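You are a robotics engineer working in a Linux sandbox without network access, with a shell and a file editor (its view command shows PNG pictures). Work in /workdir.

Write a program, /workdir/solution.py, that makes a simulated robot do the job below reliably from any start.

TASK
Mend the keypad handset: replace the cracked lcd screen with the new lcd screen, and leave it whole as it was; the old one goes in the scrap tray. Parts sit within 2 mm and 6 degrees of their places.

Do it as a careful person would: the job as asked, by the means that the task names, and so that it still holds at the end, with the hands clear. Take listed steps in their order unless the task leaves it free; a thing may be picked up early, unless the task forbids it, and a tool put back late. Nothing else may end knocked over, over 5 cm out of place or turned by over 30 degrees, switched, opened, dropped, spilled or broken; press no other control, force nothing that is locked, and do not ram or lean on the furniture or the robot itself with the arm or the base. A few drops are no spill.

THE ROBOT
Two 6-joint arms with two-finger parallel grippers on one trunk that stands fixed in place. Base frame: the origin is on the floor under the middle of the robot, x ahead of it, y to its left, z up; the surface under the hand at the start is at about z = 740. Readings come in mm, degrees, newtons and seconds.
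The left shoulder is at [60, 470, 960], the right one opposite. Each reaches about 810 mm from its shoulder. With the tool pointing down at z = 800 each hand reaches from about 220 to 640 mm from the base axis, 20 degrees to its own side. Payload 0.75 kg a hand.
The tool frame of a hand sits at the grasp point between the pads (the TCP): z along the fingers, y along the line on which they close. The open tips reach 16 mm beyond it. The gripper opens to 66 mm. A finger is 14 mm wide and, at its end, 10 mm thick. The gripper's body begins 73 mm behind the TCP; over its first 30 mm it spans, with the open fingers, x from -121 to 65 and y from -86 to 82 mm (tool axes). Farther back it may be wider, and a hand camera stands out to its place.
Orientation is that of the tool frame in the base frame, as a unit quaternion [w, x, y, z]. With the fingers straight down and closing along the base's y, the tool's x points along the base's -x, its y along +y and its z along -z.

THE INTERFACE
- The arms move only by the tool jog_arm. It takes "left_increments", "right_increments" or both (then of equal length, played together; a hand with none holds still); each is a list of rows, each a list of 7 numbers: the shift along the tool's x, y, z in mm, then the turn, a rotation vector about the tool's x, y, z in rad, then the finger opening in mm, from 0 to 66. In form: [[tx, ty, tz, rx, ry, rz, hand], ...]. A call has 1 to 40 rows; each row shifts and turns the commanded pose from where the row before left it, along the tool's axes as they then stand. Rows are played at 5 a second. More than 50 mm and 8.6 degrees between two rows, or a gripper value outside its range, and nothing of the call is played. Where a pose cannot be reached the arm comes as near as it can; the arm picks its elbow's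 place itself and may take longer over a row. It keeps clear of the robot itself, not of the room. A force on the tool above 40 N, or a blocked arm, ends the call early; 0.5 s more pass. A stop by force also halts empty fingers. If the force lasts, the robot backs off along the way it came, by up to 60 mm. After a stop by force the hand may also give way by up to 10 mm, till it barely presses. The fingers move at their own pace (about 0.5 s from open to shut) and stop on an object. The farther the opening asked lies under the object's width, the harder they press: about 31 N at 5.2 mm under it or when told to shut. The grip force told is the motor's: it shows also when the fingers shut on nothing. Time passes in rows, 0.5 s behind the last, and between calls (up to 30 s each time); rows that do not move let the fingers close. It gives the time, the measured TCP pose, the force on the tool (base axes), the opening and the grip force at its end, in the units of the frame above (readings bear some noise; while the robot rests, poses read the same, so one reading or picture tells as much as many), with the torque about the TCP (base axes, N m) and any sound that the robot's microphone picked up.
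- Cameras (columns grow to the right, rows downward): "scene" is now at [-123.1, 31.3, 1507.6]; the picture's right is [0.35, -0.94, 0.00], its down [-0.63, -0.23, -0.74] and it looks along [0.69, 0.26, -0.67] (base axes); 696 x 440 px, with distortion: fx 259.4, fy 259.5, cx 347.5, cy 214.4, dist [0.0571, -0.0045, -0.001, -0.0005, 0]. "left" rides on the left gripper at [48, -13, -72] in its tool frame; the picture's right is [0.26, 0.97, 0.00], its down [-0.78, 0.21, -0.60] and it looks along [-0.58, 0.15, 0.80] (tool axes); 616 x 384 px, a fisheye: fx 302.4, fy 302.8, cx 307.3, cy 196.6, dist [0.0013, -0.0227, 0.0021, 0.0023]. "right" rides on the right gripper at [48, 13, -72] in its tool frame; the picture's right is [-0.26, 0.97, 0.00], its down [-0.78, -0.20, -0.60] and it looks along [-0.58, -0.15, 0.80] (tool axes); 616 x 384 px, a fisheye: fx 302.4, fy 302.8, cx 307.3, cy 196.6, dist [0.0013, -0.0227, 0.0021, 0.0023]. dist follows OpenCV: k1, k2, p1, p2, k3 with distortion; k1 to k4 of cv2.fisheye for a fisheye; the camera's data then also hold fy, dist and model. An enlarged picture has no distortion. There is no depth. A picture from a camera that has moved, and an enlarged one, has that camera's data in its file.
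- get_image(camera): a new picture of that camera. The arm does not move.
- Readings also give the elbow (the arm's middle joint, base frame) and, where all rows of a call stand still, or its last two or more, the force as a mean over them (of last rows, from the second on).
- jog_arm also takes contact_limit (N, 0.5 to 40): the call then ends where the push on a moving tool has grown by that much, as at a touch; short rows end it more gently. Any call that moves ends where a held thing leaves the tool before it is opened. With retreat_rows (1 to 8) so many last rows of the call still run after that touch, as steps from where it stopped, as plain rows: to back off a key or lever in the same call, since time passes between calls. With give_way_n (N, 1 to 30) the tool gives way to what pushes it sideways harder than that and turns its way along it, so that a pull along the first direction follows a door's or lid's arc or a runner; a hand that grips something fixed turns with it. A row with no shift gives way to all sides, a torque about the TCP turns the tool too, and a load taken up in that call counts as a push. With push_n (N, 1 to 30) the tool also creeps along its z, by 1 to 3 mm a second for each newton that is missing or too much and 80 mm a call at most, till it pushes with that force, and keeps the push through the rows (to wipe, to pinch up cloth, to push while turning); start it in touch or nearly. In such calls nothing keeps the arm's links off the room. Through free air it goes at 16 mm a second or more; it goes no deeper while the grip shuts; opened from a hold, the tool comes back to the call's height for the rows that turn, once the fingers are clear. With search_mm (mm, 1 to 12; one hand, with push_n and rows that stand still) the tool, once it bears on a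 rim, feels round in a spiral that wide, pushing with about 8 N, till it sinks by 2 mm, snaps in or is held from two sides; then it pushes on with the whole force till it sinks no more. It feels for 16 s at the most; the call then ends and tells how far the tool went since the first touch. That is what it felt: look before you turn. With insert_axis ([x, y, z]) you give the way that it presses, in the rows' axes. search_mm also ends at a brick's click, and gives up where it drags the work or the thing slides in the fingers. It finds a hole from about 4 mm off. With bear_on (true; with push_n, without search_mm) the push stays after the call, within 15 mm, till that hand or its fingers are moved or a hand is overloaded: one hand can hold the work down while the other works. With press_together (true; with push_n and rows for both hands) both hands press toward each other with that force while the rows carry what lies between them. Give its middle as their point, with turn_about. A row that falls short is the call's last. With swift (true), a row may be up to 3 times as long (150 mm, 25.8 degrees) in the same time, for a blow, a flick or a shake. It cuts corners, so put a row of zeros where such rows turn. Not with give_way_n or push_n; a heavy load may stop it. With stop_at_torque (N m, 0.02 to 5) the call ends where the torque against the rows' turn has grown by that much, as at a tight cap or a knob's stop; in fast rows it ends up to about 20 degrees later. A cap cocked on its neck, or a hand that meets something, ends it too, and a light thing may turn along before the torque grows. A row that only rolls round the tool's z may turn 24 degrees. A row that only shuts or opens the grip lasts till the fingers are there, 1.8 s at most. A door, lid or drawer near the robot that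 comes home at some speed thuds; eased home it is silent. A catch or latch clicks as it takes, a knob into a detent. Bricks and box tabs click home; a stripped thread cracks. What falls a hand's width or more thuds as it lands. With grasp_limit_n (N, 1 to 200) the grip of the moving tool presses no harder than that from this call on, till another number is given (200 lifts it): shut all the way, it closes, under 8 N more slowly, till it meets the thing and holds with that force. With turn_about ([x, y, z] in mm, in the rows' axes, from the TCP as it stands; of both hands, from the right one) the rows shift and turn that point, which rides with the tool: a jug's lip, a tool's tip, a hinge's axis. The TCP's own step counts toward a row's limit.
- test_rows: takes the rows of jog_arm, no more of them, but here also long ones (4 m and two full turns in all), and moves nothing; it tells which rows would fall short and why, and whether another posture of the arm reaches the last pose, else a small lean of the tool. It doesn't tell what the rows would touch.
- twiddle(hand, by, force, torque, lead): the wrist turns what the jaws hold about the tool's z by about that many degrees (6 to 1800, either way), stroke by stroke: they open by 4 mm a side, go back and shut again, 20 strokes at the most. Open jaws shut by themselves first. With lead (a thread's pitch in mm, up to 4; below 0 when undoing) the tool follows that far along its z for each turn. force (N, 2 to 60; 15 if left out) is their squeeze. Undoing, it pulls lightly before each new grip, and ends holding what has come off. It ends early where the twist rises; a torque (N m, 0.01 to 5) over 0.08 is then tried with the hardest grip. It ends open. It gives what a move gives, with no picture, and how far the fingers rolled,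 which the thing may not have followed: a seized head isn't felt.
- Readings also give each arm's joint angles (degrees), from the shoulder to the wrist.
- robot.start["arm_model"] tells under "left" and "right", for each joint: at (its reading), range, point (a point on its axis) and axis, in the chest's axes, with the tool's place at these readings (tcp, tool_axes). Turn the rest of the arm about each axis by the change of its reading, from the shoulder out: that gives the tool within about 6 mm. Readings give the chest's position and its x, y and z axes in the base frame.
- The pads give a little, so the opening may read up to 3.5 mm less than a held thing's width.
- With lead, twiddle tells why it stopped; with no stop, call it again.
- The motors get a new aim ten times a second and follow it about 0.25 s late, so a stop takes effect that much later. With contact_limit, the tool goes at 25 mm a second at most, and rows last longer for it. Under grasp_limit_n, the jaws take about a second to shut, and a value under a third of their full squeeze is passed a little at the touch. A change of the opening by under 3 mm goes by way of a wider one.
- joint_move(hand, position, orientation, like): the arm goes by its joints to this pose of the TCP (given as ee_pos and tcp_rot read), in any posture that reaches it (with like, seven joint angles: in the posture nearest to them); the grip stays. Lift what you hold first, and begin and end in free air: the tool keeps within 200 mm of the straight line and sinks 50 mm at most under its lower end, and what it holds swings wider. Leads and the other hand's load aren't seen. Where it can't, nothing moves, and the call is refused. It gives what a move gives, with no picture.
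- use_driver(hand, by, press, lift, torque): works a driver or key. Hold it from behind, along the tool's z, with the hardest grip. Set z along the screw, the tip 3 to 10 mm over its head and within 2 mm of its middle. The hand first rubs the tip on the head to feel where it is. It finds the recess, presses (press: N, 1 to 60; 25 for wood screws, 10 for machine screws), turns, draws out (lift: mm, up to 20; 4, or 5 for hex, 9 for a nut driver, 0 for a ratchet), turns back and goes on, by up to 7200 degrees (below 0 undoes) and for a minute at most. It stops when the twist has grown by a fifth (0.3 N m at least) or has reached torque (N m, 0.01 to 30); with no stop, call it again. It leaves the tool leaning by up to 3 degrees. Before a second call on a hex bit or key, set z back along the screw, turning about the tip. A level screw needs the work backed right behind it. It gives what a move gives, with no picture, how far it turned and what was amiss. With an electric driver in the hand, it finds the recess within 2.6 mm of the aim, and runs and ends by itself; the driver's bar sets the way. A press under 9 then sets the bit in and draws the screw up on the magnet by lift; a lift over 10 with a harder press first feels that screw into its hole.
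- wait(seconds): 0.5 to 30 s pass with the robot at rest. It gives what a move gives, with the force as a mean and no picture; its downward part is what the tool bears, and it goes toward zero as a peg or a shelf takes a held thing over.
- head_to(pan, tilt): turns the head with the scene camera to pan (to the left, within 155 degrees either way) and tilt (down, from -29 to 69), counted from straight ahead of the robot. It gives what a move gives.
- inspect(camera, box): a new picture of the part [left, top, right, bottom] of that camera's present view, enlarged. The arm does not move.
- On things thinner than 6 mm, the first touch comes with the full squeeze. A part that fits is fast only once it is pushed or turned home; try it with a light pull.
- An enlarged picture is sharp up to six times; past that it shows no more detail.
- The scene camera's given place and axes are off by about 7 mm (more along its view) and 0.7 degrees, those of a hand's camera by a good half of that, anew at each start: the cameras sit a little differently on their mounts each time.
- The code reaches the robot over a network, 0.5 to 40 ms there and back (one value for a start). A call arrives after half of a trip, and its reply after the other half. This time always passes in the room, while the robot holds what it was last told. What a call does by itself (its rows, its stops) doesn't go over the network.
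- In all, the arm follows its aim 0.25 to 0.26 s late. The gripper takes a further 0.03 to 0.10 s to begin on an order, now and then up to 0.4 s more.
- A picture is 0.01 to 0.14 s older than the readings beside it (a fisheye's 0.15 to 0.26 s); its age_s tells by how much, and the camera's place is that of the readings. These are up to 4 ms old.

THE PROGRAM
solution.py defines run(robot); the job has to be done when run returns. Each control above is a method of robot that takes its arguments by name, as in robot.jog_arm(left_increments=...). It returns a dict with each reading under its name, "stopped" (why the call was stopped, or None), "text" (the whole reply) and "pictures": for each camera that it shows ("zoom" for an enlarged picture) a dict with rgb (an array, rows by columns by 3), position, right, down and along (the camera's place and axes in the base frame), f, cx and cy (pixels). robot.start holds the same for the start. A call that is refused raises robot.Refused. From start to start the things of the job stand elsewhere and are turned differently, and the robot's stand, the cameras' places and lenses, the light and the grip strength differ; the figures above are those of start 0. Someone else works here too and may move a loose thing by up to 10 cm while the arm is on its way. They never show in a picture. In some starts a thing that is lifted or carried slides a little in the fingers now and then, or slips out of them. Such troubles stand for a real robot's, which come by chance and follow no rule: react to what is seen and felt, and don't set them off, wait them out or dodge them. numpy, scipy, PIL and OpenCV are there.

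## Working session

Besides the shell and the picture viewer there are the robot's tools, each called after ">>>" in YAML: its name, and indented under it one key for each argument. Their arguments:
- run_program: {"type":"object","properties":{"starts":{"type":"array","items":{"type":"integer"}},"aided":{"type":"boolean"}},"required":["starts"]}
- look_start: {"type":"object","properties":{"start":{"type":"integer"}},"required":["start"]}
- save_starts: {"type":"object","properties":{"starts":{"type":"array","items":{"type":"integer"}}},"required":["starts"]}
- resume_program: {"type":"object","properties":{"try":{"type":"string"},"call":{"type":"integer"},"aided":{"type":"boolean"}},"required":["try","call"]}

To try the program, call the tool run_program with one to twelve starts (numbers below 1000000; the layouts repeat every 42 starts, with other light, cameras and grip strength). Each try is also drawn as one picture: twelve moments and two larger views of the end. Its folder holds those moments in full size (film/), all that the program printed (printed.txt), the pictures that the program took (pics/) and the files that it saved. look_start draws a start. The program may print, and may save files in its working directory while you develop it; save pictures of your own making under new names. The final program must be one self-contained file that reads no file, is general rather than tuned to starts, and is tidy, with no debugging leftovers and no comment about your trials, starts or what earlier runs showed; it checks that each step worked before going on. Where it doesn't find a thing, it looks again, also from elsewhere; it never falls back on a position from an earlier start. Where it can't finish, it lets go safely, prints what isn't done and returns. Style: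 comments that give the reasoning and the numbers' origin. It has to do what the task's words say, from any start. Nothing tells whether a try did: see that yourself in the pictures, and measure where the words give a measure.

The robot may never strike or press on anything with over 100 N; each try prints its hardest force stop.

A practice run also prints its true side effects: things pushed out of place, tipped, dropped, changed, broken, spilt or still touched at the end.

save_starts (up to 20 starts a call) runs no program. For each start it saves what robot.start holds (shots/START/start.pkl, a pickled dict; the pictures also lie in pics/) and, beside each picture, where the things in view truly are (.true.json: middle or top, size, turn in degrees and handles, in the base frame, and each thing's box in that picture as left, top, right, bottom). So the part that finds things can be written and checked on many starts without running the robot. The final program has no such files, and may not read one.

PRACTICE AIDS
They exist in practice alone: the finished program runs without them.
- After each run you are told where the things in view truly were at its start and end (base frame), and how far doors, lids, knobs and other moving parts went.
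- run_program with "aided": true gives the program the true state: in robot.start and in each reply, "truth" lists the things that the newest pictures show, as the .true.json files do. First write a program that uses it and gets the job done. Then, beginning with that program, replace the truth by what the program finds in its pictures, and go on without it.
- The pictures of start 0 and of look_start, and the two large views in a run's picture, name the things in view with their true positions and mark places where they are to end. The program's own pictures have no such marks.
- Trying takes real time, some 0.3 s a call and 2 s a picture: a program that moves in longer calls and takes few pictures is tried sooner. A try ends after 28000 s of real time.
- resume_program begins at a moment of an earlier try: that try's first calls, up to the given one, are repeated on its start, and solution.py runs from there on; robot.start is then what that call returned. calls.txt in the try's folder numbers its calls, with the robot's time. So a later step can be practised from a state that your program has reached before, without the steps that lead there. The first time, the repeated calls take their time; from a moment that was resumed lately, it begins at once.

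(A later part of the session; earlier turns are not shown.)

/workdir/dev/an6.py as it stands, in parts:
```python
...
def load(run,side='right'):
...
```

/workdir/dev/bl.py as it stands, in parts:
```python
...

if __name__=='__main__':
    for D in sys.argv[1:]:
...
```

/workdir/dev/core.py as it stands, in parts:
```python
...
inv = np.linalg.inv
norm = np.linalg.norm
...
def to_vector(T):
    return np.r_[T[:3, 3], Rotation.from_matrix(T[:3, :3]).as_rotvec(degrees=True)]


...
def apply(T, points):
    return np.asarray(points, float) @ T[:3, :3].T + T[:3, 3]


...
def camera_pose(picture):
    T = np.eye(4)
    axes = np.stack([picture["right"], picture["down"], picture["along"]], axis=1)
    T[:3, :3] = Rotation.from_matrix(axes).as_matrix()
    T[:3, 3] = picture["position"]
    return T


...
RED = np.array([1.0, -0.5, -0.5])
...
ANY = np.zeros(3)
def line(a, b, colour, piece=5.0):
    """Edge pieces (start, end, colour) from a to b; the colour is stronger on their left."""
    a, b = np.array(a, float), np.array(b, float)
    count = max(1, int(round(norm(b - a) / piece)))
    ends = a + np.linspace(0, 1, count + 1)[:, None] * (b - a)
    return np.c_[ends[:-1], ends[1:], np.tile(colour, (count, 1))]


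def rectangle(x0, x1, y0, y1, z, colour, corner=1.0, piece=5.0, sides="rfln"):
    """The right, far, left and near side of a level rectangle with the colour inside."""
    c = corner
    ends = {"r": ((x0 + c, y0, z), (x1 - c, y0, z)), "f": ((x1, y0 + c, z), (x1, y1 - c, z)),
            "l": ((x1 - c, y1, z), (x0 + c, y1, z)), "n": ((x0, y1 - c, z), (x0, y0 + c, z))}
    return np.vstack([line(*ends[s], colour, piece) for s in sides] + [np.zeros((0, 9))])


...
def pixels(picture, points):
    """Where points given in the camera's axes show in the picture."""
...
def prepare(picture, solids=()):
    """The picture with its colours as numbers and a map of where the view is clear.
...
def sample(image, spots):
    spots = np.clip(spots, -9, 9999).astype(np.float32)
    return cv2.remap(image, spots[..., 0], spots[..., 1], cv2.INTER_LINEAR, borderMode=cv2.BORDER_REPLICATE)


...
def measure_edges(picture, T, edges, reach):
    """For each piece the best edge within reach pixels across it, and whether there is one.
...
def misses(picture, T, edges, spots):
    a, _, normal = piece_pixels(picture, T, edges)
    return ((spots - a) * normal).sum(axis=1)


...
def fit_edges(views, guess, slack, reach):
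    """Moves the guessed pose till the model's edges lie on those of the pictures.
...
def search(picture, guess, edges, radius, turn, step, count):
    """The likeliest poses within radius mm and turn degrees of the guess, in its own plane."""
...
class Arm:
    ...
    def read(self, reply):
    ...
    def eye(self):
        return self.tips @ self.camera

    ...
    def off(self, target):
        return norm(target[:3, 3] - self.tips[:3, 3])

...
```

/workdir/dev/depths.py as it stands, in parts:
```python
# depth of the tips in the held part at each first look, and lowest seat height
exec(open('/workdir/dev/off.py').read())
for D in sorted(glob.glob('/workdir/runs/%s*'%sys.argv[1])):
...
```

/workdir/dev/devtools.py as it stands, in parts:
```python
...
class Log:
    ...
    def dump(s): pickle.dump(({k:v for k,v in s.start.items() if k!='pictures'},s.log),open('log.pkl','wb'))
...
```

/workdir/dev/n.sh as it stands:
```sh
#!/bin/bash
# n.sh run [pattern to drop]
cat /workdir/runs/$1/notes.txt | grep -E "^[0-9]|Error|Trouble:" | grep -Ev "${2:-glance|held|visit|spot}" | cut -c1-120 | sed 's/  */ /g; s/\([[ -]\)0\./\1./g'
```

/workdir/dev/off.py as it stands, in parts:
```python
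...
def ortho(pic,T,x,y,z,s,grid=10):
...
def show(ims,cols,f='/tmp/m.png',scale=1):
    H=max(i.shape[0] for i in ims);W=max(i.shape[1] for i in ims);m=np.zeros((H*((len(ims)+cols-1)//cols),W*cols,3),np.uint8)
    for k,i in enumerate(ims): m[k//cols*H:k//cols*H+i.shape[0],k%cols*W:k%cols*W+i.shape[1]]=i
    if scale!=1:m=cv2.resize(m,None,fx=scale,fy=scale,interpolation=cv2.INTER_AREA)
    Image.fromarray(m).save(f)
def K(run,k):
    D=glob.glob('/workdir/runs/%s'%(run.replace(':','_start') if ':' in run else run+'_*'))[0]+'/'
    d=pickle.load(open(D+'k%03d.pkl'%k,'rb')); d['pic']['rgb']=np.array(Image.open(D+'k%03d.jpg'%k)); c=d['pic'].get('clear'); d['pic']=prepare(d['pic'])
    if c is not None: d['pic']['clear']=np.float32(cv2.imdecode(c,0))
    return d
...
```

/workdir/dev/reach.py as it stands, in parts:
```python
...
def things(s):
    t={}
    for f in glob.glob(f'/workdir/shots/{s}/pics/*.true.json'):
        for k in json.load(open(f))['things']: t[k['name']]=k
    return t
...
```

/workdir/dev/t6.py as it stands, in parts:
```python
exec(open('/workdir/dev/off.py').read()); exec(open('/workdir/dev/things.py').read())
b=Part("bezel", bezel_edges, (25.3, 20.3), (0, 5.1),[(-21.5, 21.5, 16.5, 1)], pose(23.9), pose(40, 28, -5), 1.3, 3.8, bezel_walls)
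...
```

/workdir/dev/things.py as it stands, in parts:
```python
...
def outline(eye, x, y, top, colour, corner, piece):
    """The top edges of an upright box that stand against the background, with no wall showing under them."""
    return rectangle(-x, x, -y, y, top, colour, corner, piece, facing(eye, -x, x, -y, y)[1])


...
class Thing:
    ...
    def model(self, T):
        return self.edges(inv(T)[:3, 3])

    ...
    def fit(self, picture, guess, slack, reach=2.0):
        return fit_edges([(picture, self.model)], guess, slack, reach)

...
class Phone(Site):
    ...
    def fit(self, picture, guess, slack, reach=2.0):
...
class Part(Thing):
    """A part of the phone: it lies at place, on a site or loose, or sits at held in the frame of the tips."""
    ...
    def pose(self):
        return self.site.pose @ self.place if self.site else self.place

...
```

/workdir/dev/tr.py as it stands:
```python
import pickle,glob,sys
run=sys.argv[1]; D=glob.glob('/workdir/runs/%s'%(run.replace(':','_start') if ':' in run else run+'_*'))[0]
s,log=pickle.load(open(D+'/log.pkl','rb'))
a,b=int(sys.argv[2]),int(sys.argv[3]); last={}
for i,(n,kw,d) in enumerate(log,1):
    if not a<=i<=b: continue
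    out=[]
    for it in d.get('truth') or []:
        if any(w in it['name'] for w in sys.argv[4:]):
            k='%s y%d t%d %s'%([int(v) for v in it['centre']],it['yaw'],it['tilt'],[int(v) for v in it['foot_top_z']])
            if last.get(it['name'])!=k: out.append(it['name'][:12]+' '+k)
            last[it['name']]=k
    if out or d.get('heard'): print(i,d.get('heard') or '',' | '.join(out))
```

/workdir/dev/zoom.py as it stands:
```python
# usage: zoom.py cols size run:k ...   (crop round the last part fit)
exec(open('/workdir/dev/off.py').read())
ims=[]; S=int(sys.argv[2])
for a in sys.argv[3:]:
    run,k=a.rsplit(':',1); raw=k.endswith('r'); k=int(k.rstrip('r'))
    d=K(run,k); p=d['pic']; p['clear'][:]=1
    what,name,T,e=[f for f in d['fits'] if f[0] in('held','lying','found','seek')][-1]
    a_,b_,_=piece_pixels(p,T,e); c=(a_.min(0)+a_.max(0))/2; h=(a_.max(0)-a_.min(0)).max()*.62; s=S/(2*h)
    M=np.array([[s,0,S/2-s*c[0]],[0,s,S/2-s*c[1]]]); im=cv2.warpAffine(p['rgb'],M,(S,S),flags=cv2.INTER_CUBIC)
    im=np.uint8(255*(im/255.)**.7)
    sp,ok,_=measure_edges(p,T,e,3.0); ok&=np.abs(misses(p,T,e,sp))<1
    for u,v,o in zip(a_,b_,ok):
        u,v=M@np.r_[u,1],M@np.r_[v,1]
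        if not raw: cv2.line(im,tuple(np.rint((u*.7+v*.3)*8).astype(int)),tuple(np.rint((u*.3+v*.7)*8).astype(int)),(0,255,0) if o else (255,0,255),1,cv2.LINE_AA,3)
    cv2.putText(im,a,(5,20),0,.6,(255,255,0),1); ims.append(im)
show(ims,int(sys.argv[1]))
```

View /tmp/m.png

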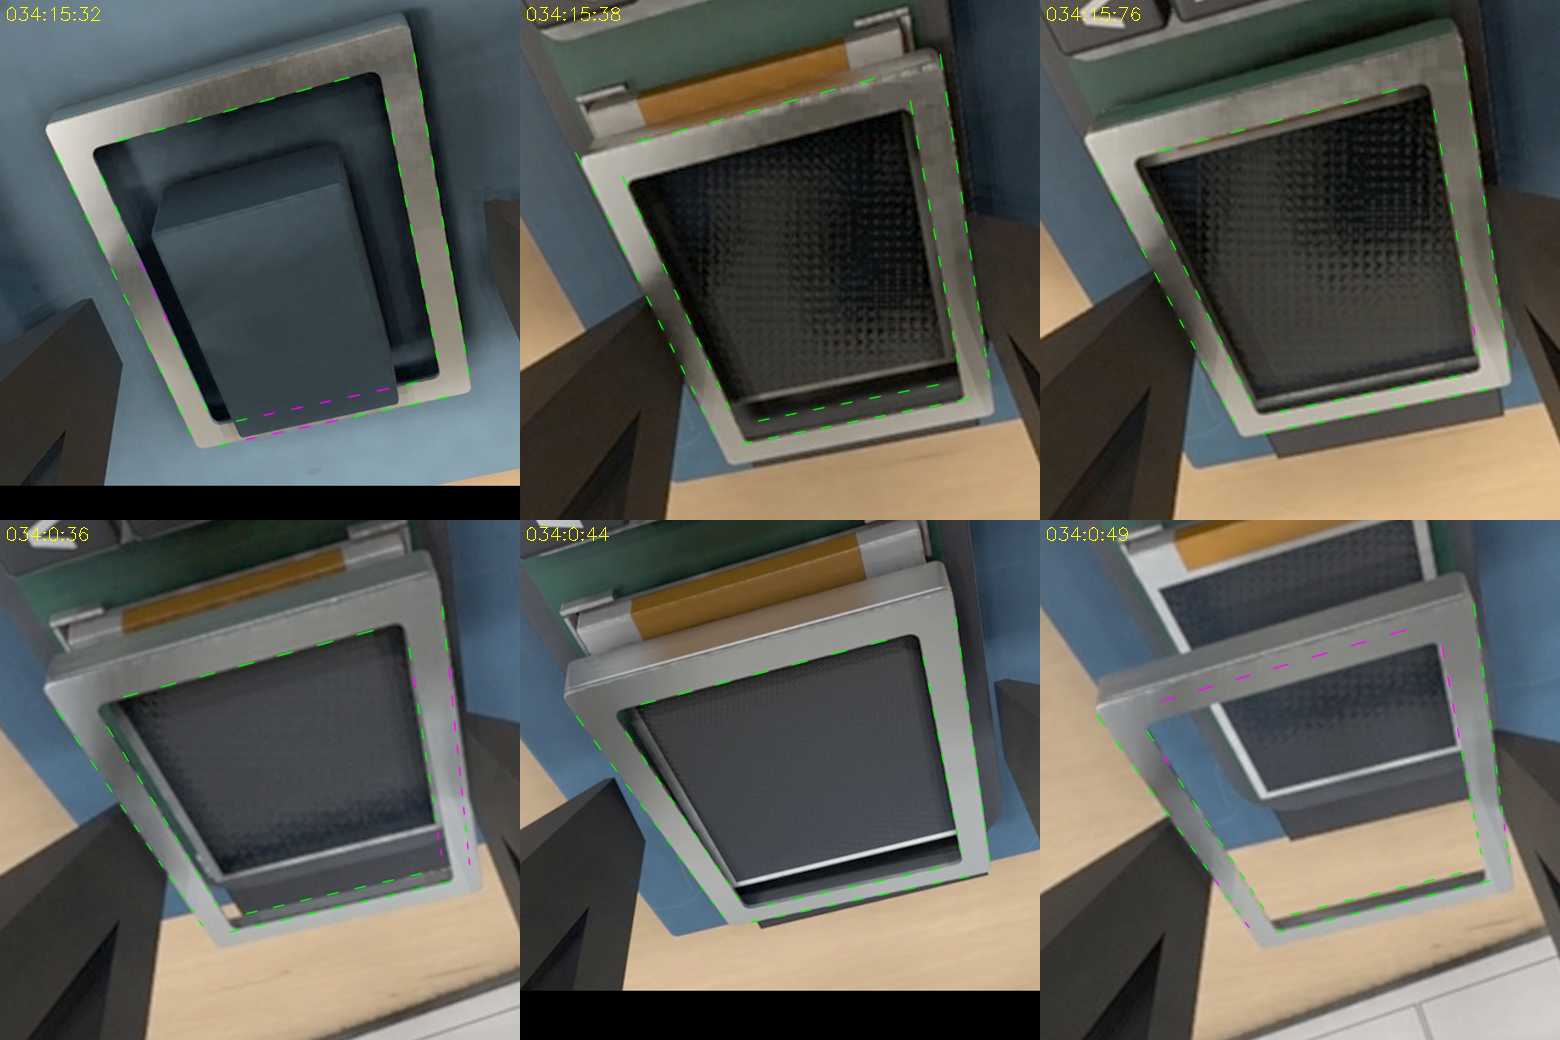

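```bash
cd /workdir; cat > dev/bz.py <<'E'
exec(open('/workdir/dev/off.py').read()); exec(open('/workdir/dev/things.py').read())
import os,time
def breaks(picture,T,th=0.2):
    rings=[np.vstack([line((x*a,y*b,5.1),(x*c,y*d,5.1),ANY,s)[:,:3] for (a,b,c,d,s) in
        [(-1,-1,1,-1,2*x/32),(1,-1,1,1,2*y/25),(1,1,-1,1,2*x/32),(-1,1,-1,-1,2*y/25)]]) for x,y in [(22.4,17.4),(24.4,19.4)]]
    spots=pixels(picture,apply(T,np.array(rings)))
    c=np.log(sample(cv2.GaussianBlur(picture['colours'],(0,0),1.0),spots)+12); ok=sample(picture['clear'],spots)>0.5
    along=np.abs(c-np.roll(c,1,1)).mean(2)*(ok&np.roll(ok,1,1)); across=np.abs(c[0]-c[1]).mean(1)*ok[0]*ok[1]
    return along,across
if __name__=='__main__':
  bez=Part("bezel", bezel_edges, (25.3, 20.3), (0, 5.1),[(-21.5, 21.5, 16.5, 1)], pose(23.9), pose(40, 28, -5), 1.6, 3.8, bezel_walls)
  out=[]
  for D in sorted(glob.glob('/workdir/runs/03[134]_*')):
    run=os.path.basename(D).replace('_start',':')
    for f in sorted(glob.glob(D+'/k*.pkl')):
        d=pickle.load(open(f,'rb')); fs=[x for x in d['fits'] if x[1]=='bezel' and x[0] in('held','lying','found')]
        if not fs: continue
        k=int(f[-7:-4]); what,_,T,e=fs[-1]
        if run.startswith('031') and k%2: continue
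        p=K(run,k)['pic']
        if what=='held': p=prepare(p)
        c=[]
        for G in [T]+search(p,T,bez.model(T),8,2,1.0,4):
            ft=bez.fit(p,G,[1.5,1.5,2,3,3,2],1.0 if G is T else 2.0)
            if any(norm(to_vector(inv(ft.T)@o[0])[:3])<.4 for o in c): continue
            c.append((ft.T,ft.hits,ft.shown,ft.signs,*breaks(p,ft.T)))
        out.append((run,k,what,c))
  pickle.dump(out,open('/tmp/bz.pkl','wb')); print(len(out))
E
time python3 dev/bz.py
```

```text
491
real	1m37.938s
user	1m35.703s
sys	0m2.070s
```

```bash
cd /workdir; cat > /tmp/a.py <<'E'
exec(open('/workdir/dev/off.py').read())
out=pickle.load(open('/tmp/bz.pkl','rb'))
def br(c,a=.15,b=.2): return (c[4]>a).sum(),(c[5]>b).sum()
for name,sel in [('15 wrong',lambda r,k:r=='034:15' and 35<=k<=74),('15 right',lambda r,k:r=='034:15' and 75<=k<=80),('0',lambda r,k:r=='034:0' and 33<=k<=58)]:
    print(name)
    for run,k,what,c in [o for o in out if sel(o[0],o[1])][::1 if name=='0' else 5]:
        print(run,k,what,' | '.join('%s %d+%d %d %d'%(np.round(to_vector(inv(c[0][0])@x[0])[[0,2,4]],0).astype(int),x[1],x[3],*br(x)) for x in c if x[1]>35))
B=np.array([br(o[3][0]) for o in out]); print(np.percentile(B,[25,50,75,90],axis=0))
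E
python3 /tmp/a.py
```

```text
15 wrong
034:15 35 held [0 0 0] 55+11 26 44 | [4 0 1] 61+0 15 18 | [ 5 -1  0] 43+4 16 30 | [ 1 -1 -1] 40+13 19 52
034:15 40 held [0 0 0] 65+12 30 39 | [4 0 0] 64+13 18 31 | [7 0 1] 55+0 30 71 | [-4  0  0] 54+3 39 68
034:15 45 held [0 0 0] 61+13 27 37 | [4 0 0] 66+7 10 20 | [7 0 0] 57+0 28 57 | [-3  0  0] 53+9 30 66
034:15 50 held [0 0 0] 64+4 28 54 | [4 0 0] 66+14 11 24 | [4 0 0] 48+14 30 50 | [-1  0 -3] 55+3 35 48
034:15 55 held [0 0 0] 56+9 24 38 | [4 0 0] 66+12 10 22 | [-3  0 -1] 55+0 36 68
034:15 60 held [0 0 0] 63+1 31 39 | [4 0 1] 65+13 9 22 | [8 0 1] 58+10 30 58 | [4 0 1] 44+15 26 35
034:15 65 held [0 0 0] 64+3 30 51 | [4 0 1] 66+11 8 21 | [8 0 1] 57+5 34 62 | [4 0 1] 46+12 28 35
034:15 70 held [0 0 0] 52+22 36 49 | [ 6  0 -1] 66+22 11 19 | [ 2  0 -1] 58+10 25 56 | [ 6  0 -1] 55+21 26 31 | [-5  0  0] 52+8 31 39
15 right
034:15 75 held [0 0 0] 62+18 10 19 | [-4  0  0] 55+2 28 40 | [0 0 0] 50+17 32 49 | [-7  0  2] 46+15 36 46
0
034:0 33 lying [0 0 0] 56+14 4 3 | [-4  0  0] 47+3 20 34 | [-6  0  0] 42+0 22 28 | [ 4  0 -1] 49+0 18 23
034:0 34 lying [0 0 0] 55+14 4 2 | [-6  0  0] 42+0 19 29 | [-4  0  0] 46+2 20 33 | [ 4  0 -1] 47+2 17 22
034:0 35 held [0 0 0] 51+14 8 19 | [-4  0 -1] 47+0 15 35 | [0 0 0] 47+15 24 19 | [4 0 1] 41+11 12 17
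034:0 36 held [0 0 0] 55+12 10 25 | [ 1 -1 -1] 39+10 24 51 | [2 1 1] 48+22 14 33 | [-4  0 -1] 49+1 18 45
034:0 37 held [0 0 0] 55+20 7 23 | [4 0 0] 54+17 19 41 | [-5  0 -1] 51+8 22 35 | [ 1 -1 -1] 36+8 21 64
034:0 38 held [0 0 0] 53+14 8 19 | [4 0 0] 54+22 18 35 | [-8  0 -3] 59+7 23 44 | [-3  0 -4] 61+5 16 41
034:0 39 held [0 0 0] 53+11 7 25 | [-1  1  0] 55+10 7 22 | [-8  0  0] 51+3 29 65 | [-4  1 -4] 62+8 23 57 | [3 1 0] 56+22 15 31
034:0 40 held 
034:0 41 held 
034:0 42 lying [0 0 0] 55+5 16 21 | [ 2 -3 -2] 51+12 15 58 | [ 6 -2 -2] 43+9 11 37 | [-5  0  1] 40+7 20 53
034:0 43 lying [0 0 0] 57+3 20 47 | [4 0 0] 61+11 0 0 | [ 7  0 -2] 47+3 15 29 | [-2  0 -1] 59+6 24 45
034:0 44 lying [0 0 0] 67+10 0 0 | [-5  0  0] 60+6 21 49 | [2 0 0] 55+5 6 47 | [-8  0  0] 59+2 32 53
034:0 45 lying [0 0 0] 67+9 0 2 | [-5  0  0] 61+8 21 47 | [2 0 0] 55+0 8 48 | [-7  0  0] 57+1 24 45
034:0 46 lying [0 0 0] 67+9 0 1 | [-5  0  0] 62+8 18 47 | [2 0 0] 54+1 11 48 | [-7  0  0] 57+1 28 49
034:0 47 lying [0 0 0] 67+9 0 3 | [-5  0  0] 60+6 20 49 | [2 0 0] 54+1 12 49 | [-7  0  0] 58+1 28 44
034:0 48 lying [0 0 0] 67+9 0 0 | [2 0 0] 54+1 11 48 | [-5  0  0] 62+6 19 47 | [-7  0  0] 57+1 25 48
034:0 49 held [0 0 0] 52+0 9 34 | [2 0 2] 51+13 5 10 | [-3  0  1] 48+3 10 28 | [ 3  0 -1] 59+18 0 8 | [-4  0 -1] 47+1 19 19
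034:0 50 held [0 0 0] 37+16 19 53 | [ 7 -2 -2] 53+2 17 28 | [11 -2 -2] 53+10 28 45 | [5 0 0] 55+5 12 43
034:0 51 held [0 0 0] 41+12 26 58 | [ 9  0 -4] 53+3 16 28 | [2 0 2] 44+9 22 46
034:0 52 lying [0 0 0] 58+11 0 0 | [-4  0  0] 51+6 20 44 | [0 0 0] 52+12 21 51
034:0 53 lying [0 0 0] 58+7 0 0 | [-4  0  0] 49+3 20 45 | [0 0 0] 46+10 22 49 | [-7  0  0] 50+1 16 49
034:0 54 lying [0 0 0] 60+10 0 0 | [-4  0  0] 59+2 23 51 | [ 4  0 -2] 39+0 24 31 | [-5 -1  3] 41+3 18 50
034:0 55 lying [0 0 0] 60+8 0 3 | [-5  0  0] 60+2 22 34 | [ 1  0 -4] 48+0 7 5 | [4 0 0] 55+6 21 26
034:0 56 held [0 0 0] 60+21 1 7 | [-4  0 -1] 57+0 18 31 | [-7  0  0] 48+2 22 15 | [-4  0 -1] 46+0 24 37
034:0 57 held [0 0 0] 59+16 0 9 | [-4  0 -1] 55+5 22 39 | [0 0 0] 52+17 22 35 | [-7  0  0] 46+12 29 36
034:0 58 held [0 0 0] 58+19 1 9 | [-4  0 -1] 61+8 19 34 | [-6  0 -2] 46+4 24 45 | [0 0 0] 48+21 28 45
[[0.00 2.00]
 [4.00 13.00]
 [9.00 20.00]
 [23.00 46.00]]
```

```bash
cd /workdir; cat > /tmp/a.py <<'E'
exec(open('/workdir/dev/off.py').read())
out=pickle.load(open('/tmp/bz.pkl','rb'))
def br(c,a=.15,b=.2): return (c[4]>a).sum(),(c[5]>b).sum()
m=lambda c:c[1]+c[3]-br(c)[0]-.5*br(c)[1]
ims=[]; rng=np.random.default_rng(0)
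H=[o for o in out if o[3] and o[2]=='held']
for i in rng.choice(len(H),12,replace=False):
    run,k,what,c=H[i]; b=max(c,key=m); p=K(run,k)['pic']
    im=ortho(p,b[0],(-32,30),(-26,26),5.1,6,0); im=np.uint8(255*(im/255.)**.7)
    cv2.putText(im,'%s:%d %d+%d %d %d'%(run,k,b[1],b[3],*br(b)),(5,15),0,.5,(255,255,0),1); ims.append(im)
show(ims,6,scale=.85)
E
python3 /tmp/a.py
```

```text
(no output)
```

View /tmp/m.png

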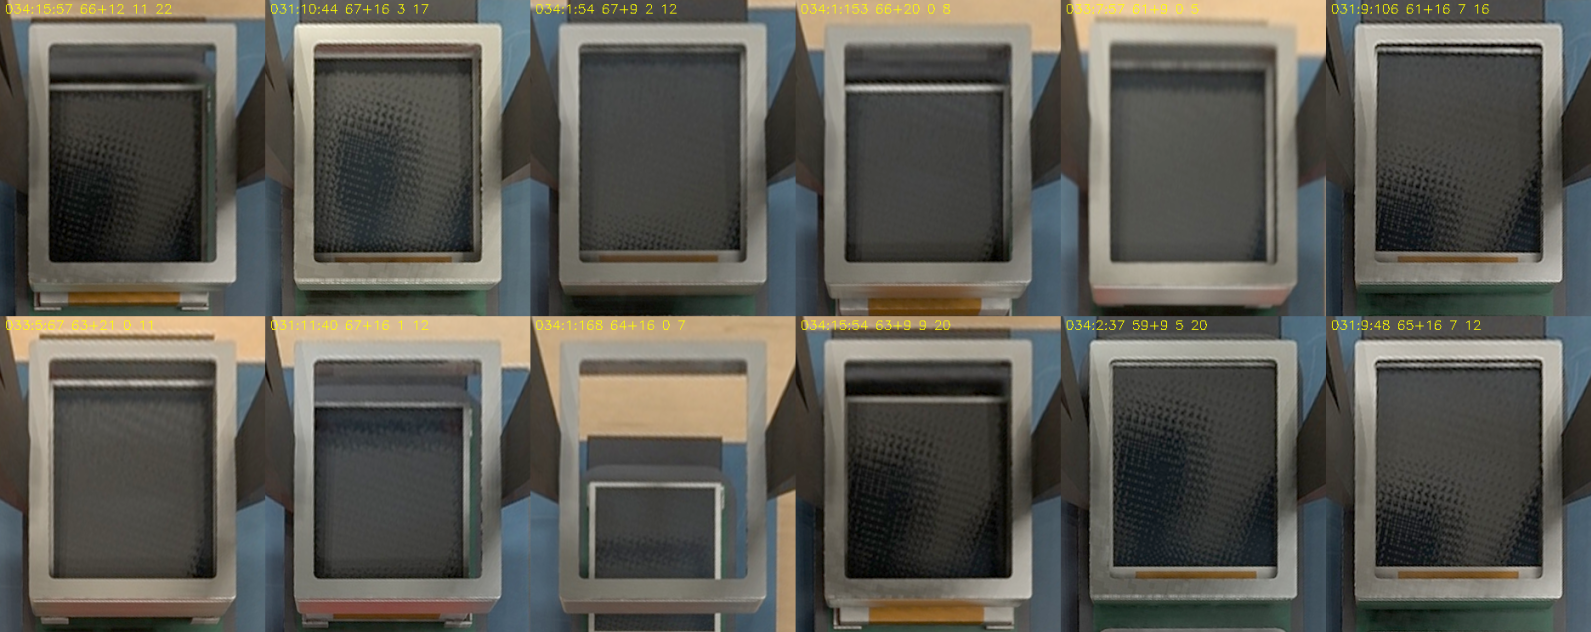

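```bash
cd /workdir; dev/n.sh 034_start1 "xxxx|glance|land" | awk '$1>=628'; python3 dev/tr.py 034:1 632 660 front bezel; python3 dev/zoom.py 2 780 034:1:88 034:1:93
```

```text
629 k192 held front 82/96+0 [1.37 -1.84 .33 -.79 -.13 .31]
629 k192 site phone holder 35/37+135 [461.68 -52.78 771.02 -.15 -.40 -.36]
632 k193 held front 64/96+0 [.05 .08 .01 -.84 -.27 -.09]
633 down [-.10 -.42 .10 -.20 -.18 -.09] [-10.50 -9.80 1.60]
634 k194 held front 70/96+0 [-.11 .03 -.12 -.96 -.03 -.03]
634 at [-.09 -.03 1.97 -1.06 -.23 -.05] -4.1
635 stirred [-.20 .30 2.10]
636 k195 held front 73/96+0 [.01 -.12 .21 1.97 .06 -.04]
636 at [-.07 .46 1.22 .94 -.38 -.01] -4.3
640 nudged [-3.70 -2.60 3.20]
641 k196 held front 69/96+0 [.00 .03 -.01 -.12 .03 .03]
641 at [-.38 .19 1.19 .27 -.65 .25] -4.3
643 >> heard: snap
643 nudged [-4.60 -4.30 3.20]
644 k197 held front 73/96+0 [-.02 -.04 .05 .43 .02 -.01]
644 at [.04 .33 .97 .67 -.87 .28] -4.4
648 k198 lying front 71/94+0 [-.07 .29 .16 -.57 .08 .22]
632  screen bezel [487, -52, 773] y-89 t0 [770, 775] | phone front [462, -53, 778] y-89 t1 [772, 783]
633  phone front [463, -53, 774] y-89 t0 [770, 779]
635  phone front [463, -52, 773] y-89 t1 [769, 778]
637  phone front [463, -52, 773] y-89 t1 [768, 778]
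638  phone front [463, -53, 773] y-89 t0 [769, 778]
639  phone front [463, -53, 773] y-88 t1 [768, 778]
642  phone front [463, -52, 773] y-88 t1 [768, 778]
643 snap phone front [463, -52, 772] y-88 t0 [768, 777]
645  phone front [463, -52, 772] y-88 t0 [768, 776]
```

View /tmp/m.png

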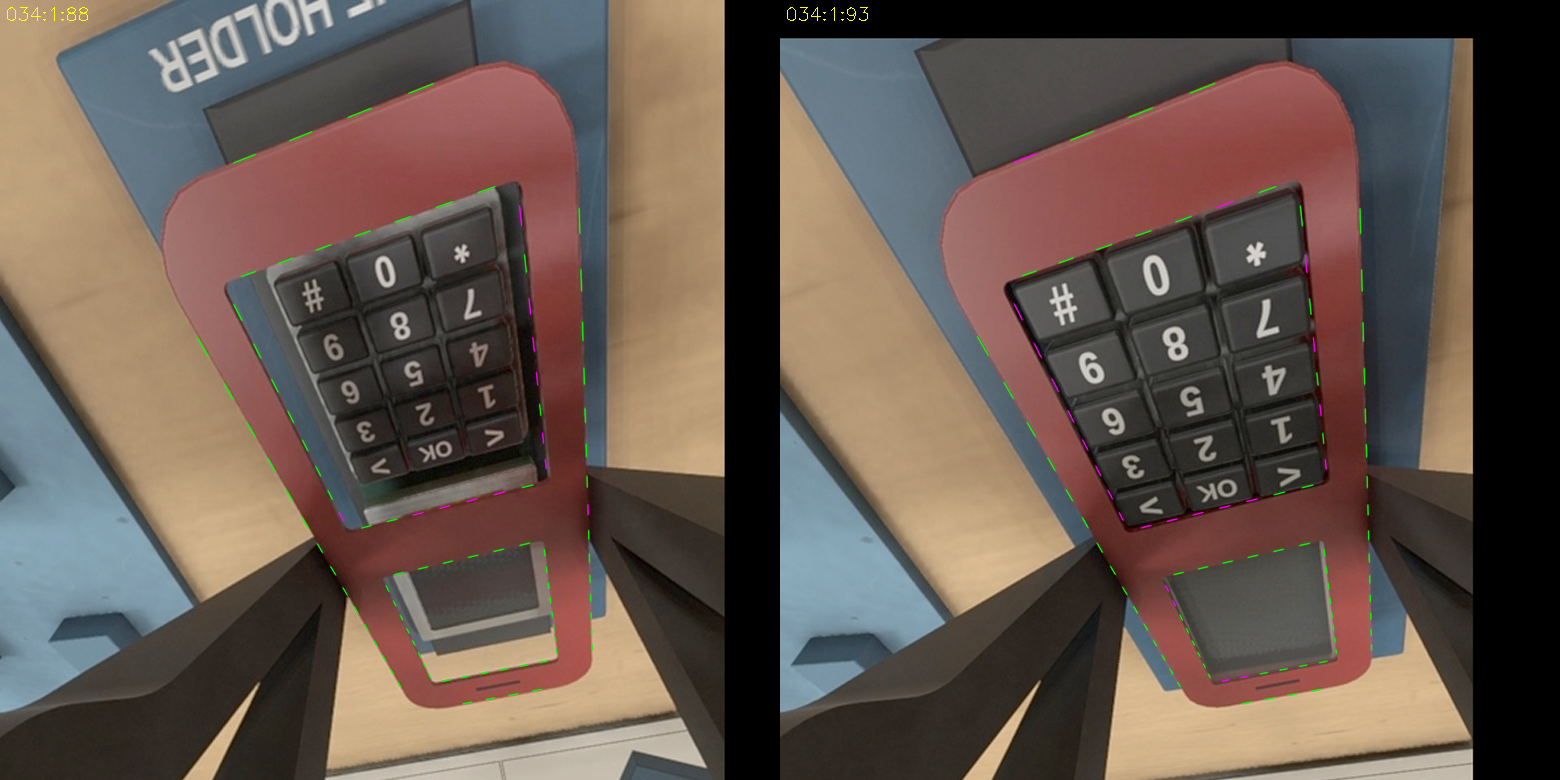

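```bash
cd /workdir; cat > dev/fr.py <<'E'
exec(open('/workdir/dev/off.py').read()); exec(open('/workdir/dev/things.py').read())
import os,re
def latched(name,pat='03[1-9]_*'):
    out=[]
    for D in sorted(glob.glob('/workdir/runs/'+pat)):
        run=os.path.basename(D).replace('_start',':'); snap=False
        for l in open(D+'/notes.txt'):
            if 'snap' in l: snap=True
            elif 'pop' in l or '=====' in l: snap=False
            m=re.match(r'\d+ k(\d+) held '+name,l)
            if m and snap: out.append((run,int(m[1])))
    return out
def load(name):
    S=[]
    for run,k in latched(name):
        d=K(run,k); f={x[0]:x[2] for x in d['fits']}
        P=f.get('site',f.get('glance'))
        if P is not None: S.append((run,k,prepare(d['pic']),f['held'],P))
    return S
if __name__=='__main__':
    S=load('front')
    E=np.array([to_vector(inv(P)@T) for _,_,_,T,P in S]); print(len(S),E.mean(0),E.std(0))
    sides=[('outer',57.9,25.2,None),('keys',-48.6,-8.3,18.45),('lcd',4.65,45.05,16.5)]
    for n,a,b,c in sides:
        for s in 'rfln':
            R=[]
            for run,k,p,T,P in S:
                e=rectangle(-a,a,-b,b,5.8,RED,12,6,s) if c is None else rectangle(a,b,-c,c,5.8,-RED,sides=s)
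                sp,ok,_=measure_edges(p,P,e,6.0)
                e2=e.copy(); d=e[0,3:6]-e[0,:3]; o=np.array([d[1],-d[0],0])/norm(d); e2[:,:3]+=o; e2[:,3:6]+=o
                m0,m1=misses(p,P,e,sp),misses(p,P,e2,sp); r=(m0/(m0-m1))[ok]
                if len(r): R.append((np.median(r),np.median(np.abs(r-np.median(r))),ok.mean()))
            R=np.array(R); print(n,s,'outward %.2f sd %.2f within %.2f found %.2f'%(np.median(R[:,0]),R[:,0].std(),np.median(R[:,1]),R[:,2].mean()))
    print(np.array([inv(P)[:3,3] for *_,P in S]).mean(0))
E
python3 dev/fr.py
```

```text
19 [-0.01 0.06 0.22 -0.35 0.02 0.02] [0.21 0.13 0.32 0.81 0.28 0.14]
outer r outward 0.03 sd 0.15 within 0.06 found 1.00
outer f outward 0.12 sd 0.82 within 0.05 found 1.00
outer l outward 0.06 sd 0.17 within 0.08 found 1.00
outer n outward 0.05 sd 0.14 within 0.02 found 0.89
keys r outward -0.06 sd 0.28 within 0.05 found 1.00
keys f outward 0.01 sd 0.34 within 0.03 found 1.00
keys l outward 0.16 sd 0.27 within 0.05 found 1.00
keys n outward -0.14 sd 0.31 within 0.03 found 1.00
lcd r outward 0.08 sd 0.29 within 0.03 found 1.00
lcd f outward 0.03 sd 0.87 within 0.07 found 1.00
lcd l outward 0.28 sd 0.19 within 0.04 found 1.00
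lcd n outward -0.10 sd 0.39 within 0.05 found 1.00
[-57.36 12.91 75.88]
```

```bash
cd /workdir; cat > /tmp/a.py <<'E'
exec(open('/workdir/dev/fr.py').read().split("if __name__")[0])
C=np.eye(4); C[:3,:3]=Rotation.from_matrix(np.array([[-.26,.97,0],[-.78,-.20,-.60],[-.58,-.15,.80]]).T).as_matrix()
j=json.load(open('/workdir/start0/pics/000_right.json'))
print(j.keys())
s,log=pickle.load(open('/workdir/runs/034_start0/log.pkl','rb'))
w,x,y,z=s['right_tcp_rot']; C[:3,:3]=Rotation.from_quat([x,y,z,w]).as_matrix().T@camera_pose(j)[:3,:3]
for name,seat in [('front',pose()),('bezel',pose(23.9))]:
  for run,k,p,T,P in load(name):
    M=camera_pose(p)
    # roll = angle between the closing axis and the part's plane
    r=lambda X:np.degrees(np.arcsin((C@X)[1,2])); y=lambda X:np.degrees(np.arcsin((C@X)[1,0]))
    print(name,run,k,'roll true %.2f fit %.2f | yaw true %.2f fit %.2f'%(r(P),r(T),y(P),y(T)),to_vector(inv(P@seat)@T))
E
python3 /tmp/a.py
```

```text
dict_keys(['position', 'right', 'down', 'along', 'f', 'cx', 'cy', 'fy', 'dist', 'model', 'age_s'])
front 031:10 75 roll true 0.89 fit 0.80 | yaw true -0.08 fit 0.14 [0.07 0.04 0.09 0.08 -0.03 0.22]
front 031:11 55 roll true -0.09 fit -0.25 | yaw true -0.30 fit -0.21 [0.08 0.01 0.02 0.15 0.06 0.09]
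front 031:12 54 roll true -0.59 fit -0.60 | yaw true -0.32 fit -0.20 [-0.01 0.02 -0.00 0.01 -0.01 0.12]
front 031:9 120 roll true -0.31 fit -0.18 | yaw true -0.29 fit -0.31 [0.04 -0.02 -0.05 -0.12 0.04 -0.02]
front 033:0 175 roll true -0.56 fit 0.65 | yaw true 0.14 fit 0.07 [-0.02 -0.02 -0.15 -1.21 0.18 -0.07]
front 033:16 65 roll true -1.42 fit -0.94 | yaw true 0.21 fit 0.23 [-0.06 0.02 0.09 -0.48 0.12 0.02]
front 033:3 46 roll true -0.08 fit -0.01 | yaw true -0.06 fit -0.14 [0.03 0.00 0.02 -0.07 -0.09 -0.07]
front 033:5 76 roll true -1.23 fit -1.08 | yaw true -0.13 fit -0.13 [-0.80 0.02 0.26 -0.14 0.01 -0.01]
front 033:7 69 roll true -0.72 fit -0.65 | yaw true -0.05 fit 0.02 [-0.00 0.02 0.26 -0.07 0.01 0.07]
front 033:9 75 roll true -0.30 fit -0.46 | yaw true -0.22 fit -0.16 [-0.12 -0.03 0.23 0.16 0.32 0.05]
front 034:0 70 roll true -0.79 fit 2.39 | yaw true -0.17 fit -0.15 [0.03 0.24 0.17 -3.18 0.18 0.02]
front 034:1 197 roll true 1.08 fit 0.41 | yaw true -0.20 fit 0.09 [0.04 0.33 0.97 0.67 -0.87 0.28]
front 034:13 57 roll true -1.02 fit -0.58 | yaw true -0.47 fit -0.61 [0.17 0.12 0.68 -0.44 0.68 -0.15]
front 034:14 58 roll true -0.46 fit -0.41 | yaw true -0.67 fit -0.40 [0.20 0.01 -0.01 -0.04 -0.03 0.27]
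front 034:15 98 roll true -0.34 fit 0.43 | yaw true -0.36 fit -0.45 [0.22 0.42 1.03 -0.77 0.09 -0.09]
front 034:15 99 roll true -0.65 fit -0.32 | yaw true -0.40 fit -0.29 [0.04 0.07 0.05 -0.33 -0.15 0.11]
front 034:2 64 roll true 0.35 fit 0.05 | yaw true 0.38 fit 0.17 [0.03 -0.00 0.05 0.29 -0.20 -0.21]
front 034:6 73 roll true -0.28 fit -0.33 | yaw true 0.91 fit 0.73 [0.00 -0.00 0.09 0.04 -0.11 -0.17]
front 034:8 58 roll true 0.38 fit 1.54 | yaw true -0.03 fit -0.09 [-0.14 -0.05 0.45 -1.16 0.19 -0.05]
bezel 031:10 52 roll true 0.69 fit 0.99 | yaw true 0.08 fit 0.23 [0.37 0.20 0.11 -0.30 0.08 0.15]
bezel 031:10 67 roll true 0.36 fit 0.10 | yaw true 0.61 fit 0.79 [0.02 0.07 -0.21 0.26 -0.35 0.18]
bezel 031:11 43 roll true -0.74 fit -0.46 | yaw true -0.13 fit -0.08 [-0.18 0.09 -0.27 -0.28 0.16 0.04]
bezel 031:12 40 roll true -0.68 fit -0.63 | yaw true -0.28 fit 0.06 [-0.15 0.15 -0.05 -0.06 0.21 0.33]
bezel 031:9 109 roll true -0.91 fit -1.08 | yaw true -0.65 fit -0.57 [0.01 0.13 0.24 0.17 -0.16 0.08]
bezel 032:9 42 roll true -0.50 fit -0.29 | yaw true -0.54 fit -0.39 [-0.12 0.08 -0.12 -0.20 0.06 0.15]
bezel 032:9 45 roll true -1.04 fit -0.67 | yaw true -0.36 fit -0.31 [-0.13 0.08 -0.10 -0.38 0.27 0.05]
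bezel 032:9 48 roll true -1.74 fit -1.61 | yaw true -0.44 fit -0.24 [-0.13 0.09 -0.09 -0.14 -0.04 0.20]
bezel 032:9 51 roll true -1.59 fit -2.10 | yaw true -0.45 fit -0.16 [0.12 0.26 0.49 0.51 -0.22 0.30]
bezel 032:9 54 roll true -2.24 fit -2.26 | yaw true -0.35 fit -0.34 [-0.17 0.10 -0.03 0.02 0.06 0.01]
bezel 032:9 57 roll true -2.79 fit -2.84 | yaw true -0.50 fit -0.40 [-0.16 0.09 -0.04 0.05 0.02 0.09]
bezel 032:9 60 roll true -2.69 fit -2.69 | yaw true -1.11 fit -0.65 [-0.10 0.14 0.08 0.01 -0.20 0.47]
bezel 032:9 63 roll true -2.55 fit -2.53 | yaw true -0.84 fit -0.70 [-0.16 0.08 0.01 -0.02 -0.15 0.15]
bezel 032:9 66 roll true -2.21 fit -2.23 | yaw true -0.75 fit -0.80 [-0.16 0.08 -0.07 0.02 0.03 -0.05]
bezel 032:9 69 roll true -2.75 fit -2.38 | yaw true -0.81 fit -0.60 [-0.10 0.02 0.13 -0.38 0.01 0.21]
bezel 032:9 72 roll true -3.05 fit -2.81 | yaw true -0.84 fit -0.53 [-0.16 0.11 -0.05 -0.24 -0.20 0.33]
bezel 032:9 75 roll true -3.43 fit -3.32 | yaw true -0.45 fit -0.48 [-0.14 0.12 0.13 -0.11 -0.30 -0.02]
bezel 032:9 78 roll true -3.23 fit -3.40 | yaw true -1.12 fit -0.74 [-0.15 0.09 -0.11 0.18 -0.15 0.39]
bezel 032:9 82 roll true -3.93 fit -4.01 | yaw true -0.57 fit -0.63 [-0.16 0.09 -0.10 0.08 0.10 -0.06]
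bezel 032:9 87 roll true -3.69 fit -3.58 | yaw true -0.04 fit -0.22 [0.01 0.05 -0.22 -0.11 -0.03 -0.18]
bezel 032:9 90 roll true -3.69 fit -3.47 | yaw true -0.39 fit -0.07 [0.12 0.11 -0.10 -0.22 0.72 0.27]
bezel 032:9 94 roll true -3.93 fit -3.51 | yaw true 0.10 fit -0.17 [-0.14 0.06 -0.03 -0.42 -0.01 -0.27]
bezel 032:9 97 roll true -3.43 fit -3.34 | yaw true -0.10 fit -0.16 [0.03 0.07 -0.16 -0.09 -0.12 -0.05]
bezel 032:9 100 roll true -3.67 fit -3.44 | yaw true -0.18 fit -0.15 [-0.01 -0.06 0.07 -0.23 0.01 0.03]
bezel 032:9 111 roll true -3.45 fit -3.48 | yaw true 0.22 fit -0.15 [0.08 0.15 0.14 0.03 -0.13 -0.36]
bezel 032:9 122 roll true -3.54 fit -3.54 | yaw true -0.08 fit -0.14 [-0.10 0.09 -0.32 0.00 -0.13 -0.05]
bezel 033:0 166 roll true 0.60 fit 0.76 | yaw true -0.35 fit 0.01 [-0.94 0.04 0.05 -0.16 -0.19 0.35]
bezel 033:16 56 roll true -0.64 fit -0.21 | yaw true -0.26 fit 0.46 [-0.86 -0.08 -0.26 -0.43 0.25 0.72]
bezel 033:3 38 roll true -0.19 fit -0.24 | yaw true 0.13 fit 0.20 [-0.02 0.08 -0.07 0.06 -0.29 0.07]
bezel 033:5 68 roll true -0.61 fit -0.70 | yaw true -0.05 fit -0.17 [-1.05 0.09 -0.21 0.08 0.11 -0.12]
bezel 033:7 58 roll true -0.21 fit -0.36 | yaw true -1.04 fit -0.42 [-0.09 0.08 -0.23 0.15 -0.44 0.62]
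bezel 033:9 65 roll true 0.23 fit 0.23 | yaw true -0.52 fit -0.34 [-0.18 0.02 0.11 0.01 -0.05 0.18]
bezel 034:0 60 roll true 0.09 fit 0.18 | yaw true 0.11 fit -0.08 [-0.96 -0.02 -0.16 -0.08 0.33 -0.19]
bezel 034:1 55 roll true 0.23 fit 0.30 | yaw true -0.51 fit -0.44 [-0.26 0.04 -0.14 -0.07 0.01 0.08]
bezel 034:1 83 roll true 0.19 fit 0.31 | yaw true -0.37 fit -0.10 [-0.06 0.08 -0.33 -0.12 -0.34 0.27]
bezel 034:1 108 roll true -0.01 fit 0.33 | yaw true -0.59 fit -0.05 [-0.16 -0.03 -0.11 -0.35 0.12 0.54]
bezel 034:1 174 roll true -0.54 fit 1.18 | yaw true -0.90 fit -1.16 [-0.34 0.00 -0.73 -1.77 2.50 -0.24]
bezel 034:1 186 roll true 0.28 fit 0.49 | yaw true 0.26 fit 0.27 [-0.11 -0.07 -0.17 -0.21 0.02 0.01]
bezel 034:13 44 roll true -0.48 fit -0.13 | yaw true -0.50 fit -0.30 [-0.14 0.09 -0.17 -0.36 -0.17 0.21]
bezel 034:14 45 roll true -1.24 fit -1.43 | yaw true -0.17 fit -0.08 [-0.04 0.03 -0.32 0.19 0.02 0.09]
bezel 034:15 78 roll true -0.22 fit -0.36 | yaw true -0.69 fit -0.21 [-0.07 0.01 0.45 0.14 0.04 0.48]
bezel 034:15 87 roll true -0.03 fit -0.25 | yaw true -0.08 fit 0.42 [-0.09 0.08 -0.05 0.22 0.03 0.50]
bezel 034:2 55 roll true -0.22 fit -0.19 | yaw true -0.12 fit 0.24 [0.10 -0.02 0.31 -0.03 -0.51 0.37]
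bezel 034:6 65 roll true 0.38 fit 0.52 | yaw true 0.69 fit 0.56 [0.01 0.01 -0.23 -0.14 0.21 -0.13]
bezel 034:8 48 roll true -0.77 fit -0.18 | yaw true -0.27 fit 0.16 [-0.12 -0.00 -0.29 -0.59 0.10 0.43]
```

```bash
cd /workdir; for r in 033_start0 033_start16 033_start5 034_start0; do grep -h "lying bezel" runs/$r/notes.txt | tail -1; done; cat > /tmp/a.py <<'E'
exec(open('/workdir/dev/fr.py').read().split("if __name__")[0])
S=load('front')
def M(sk,sl,col=-RED,piece=5):
    return lambda eye:np.vstack([outline(eye, 57.9, 25.2, 5.8, RED, 12, 6),rectangle(-48.6, -8.3, -18.45, 18.45, 5.8, col,1,piece,sides=sk),rectangle(4.65, 45.05, -16.5, 16.5, 5.8, col,1,piece,sides=sl)])
rng=np.random.default_rng(0)
for name,m in [('now',M('rfln','rfln')),('fn',M('fn','fn')),('n',M('n','n')),('lfn',M('lfn','lfn')),('ln',M('ln','ln')),('any',M('rfln','rfln',ANY)),('dark',M('rfln','rfln',-np.array([1.,0,0]))),('mix',M('rfln','rfln',-np.array([1.,-.25,-.25]))),('mix fn',M('fn','fn',-np.array([1.,-.25,-.25]),3))]:
    E=[];sh=[]
    for run,k,p,T,P in S:
        for G in (T,P@pose(roll=1.5),P@pose(roll=-1.5,z=.5)):
            f=fit_edges([(p,lambda X:m(inv(X)[:3,3]))],G,[1.5,.5,1.5,3,3,2],.7); E.append(to_vector(inv(P)@f.T)); sh.append(f.share)
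    E=np.array(E); print(name,E.mean(0),E.std(0),np.abs(E[:,3]).max().round(1),np.mean(sh).round(2))
E
python3 /tmp/a.py; python3 dev/zoom.py 3 520 034:0:70 034:1:197 034:0:60
```

```text
471 k167 lying bezel 58/67+9 [22.79 0.03 0.26 0.19 0.22 0.31]
236 k57 lying bezel 58/67+18 [22.76 0.12 -0.00 -0.11 -0.05 0.45]
258 k69 lying bezel 65/67+14 [22.79 0.06 0.00 -0.01 0.08 -0.07]
235 k61 lying bezel 67/67+15 [22.88 0.02 0.16 0.17 0.05 -0.24]
now [0.02 0.08 0.14 -0.60 0.03 0.02] [0.15 0.12 0.28 0.95 0.32 0.12] 3.7 0.81
fn [0.00 0.06 0.17 -0.38 0.11 0.02] [0.16 0.11 0.29 0.52 0.33 0.17] 1.9 0.88
n [0.01 0.06 0.22 -0.28 0.07 0.03] [0.16 0.11 0.30 0.59 0.33 0.15] 2.0 0.92
lfn [0.01 0.07 0.18 -0.47 0.08 0.03] [0.15 0.12 0.31 0.89 0.32 0.13] 3.7 0.83
ln [0.01 0.08 0.20 -0.46 0.07 0.03] [0.18 0.12 0.31 0.97 0.32 0.13] 4.1 0.85
any [-0.03 0.01 0.52 0.91 0.09 0.00] [0.25 0.13 0.38 1.17 0.38 0.18] 3.0 0.68
dark [-0.12 -0.00 0.73 1.52 0.08 0.02] [0.33 0.12 0.32 1.01 0.33 0.17] 4.1 0.7
mix [-0.10 0.01 0.66 1.22 0.06 0.01] [0.32 0.12 0.33 0.96 0.36 0.17] 2.9 0.7
mix fn [-0.07 0.06 0.50 0.63 -0.07 0.05] [0.33 0.11 0.34 0.89 0.33 0.15] 2.2 0.76
```

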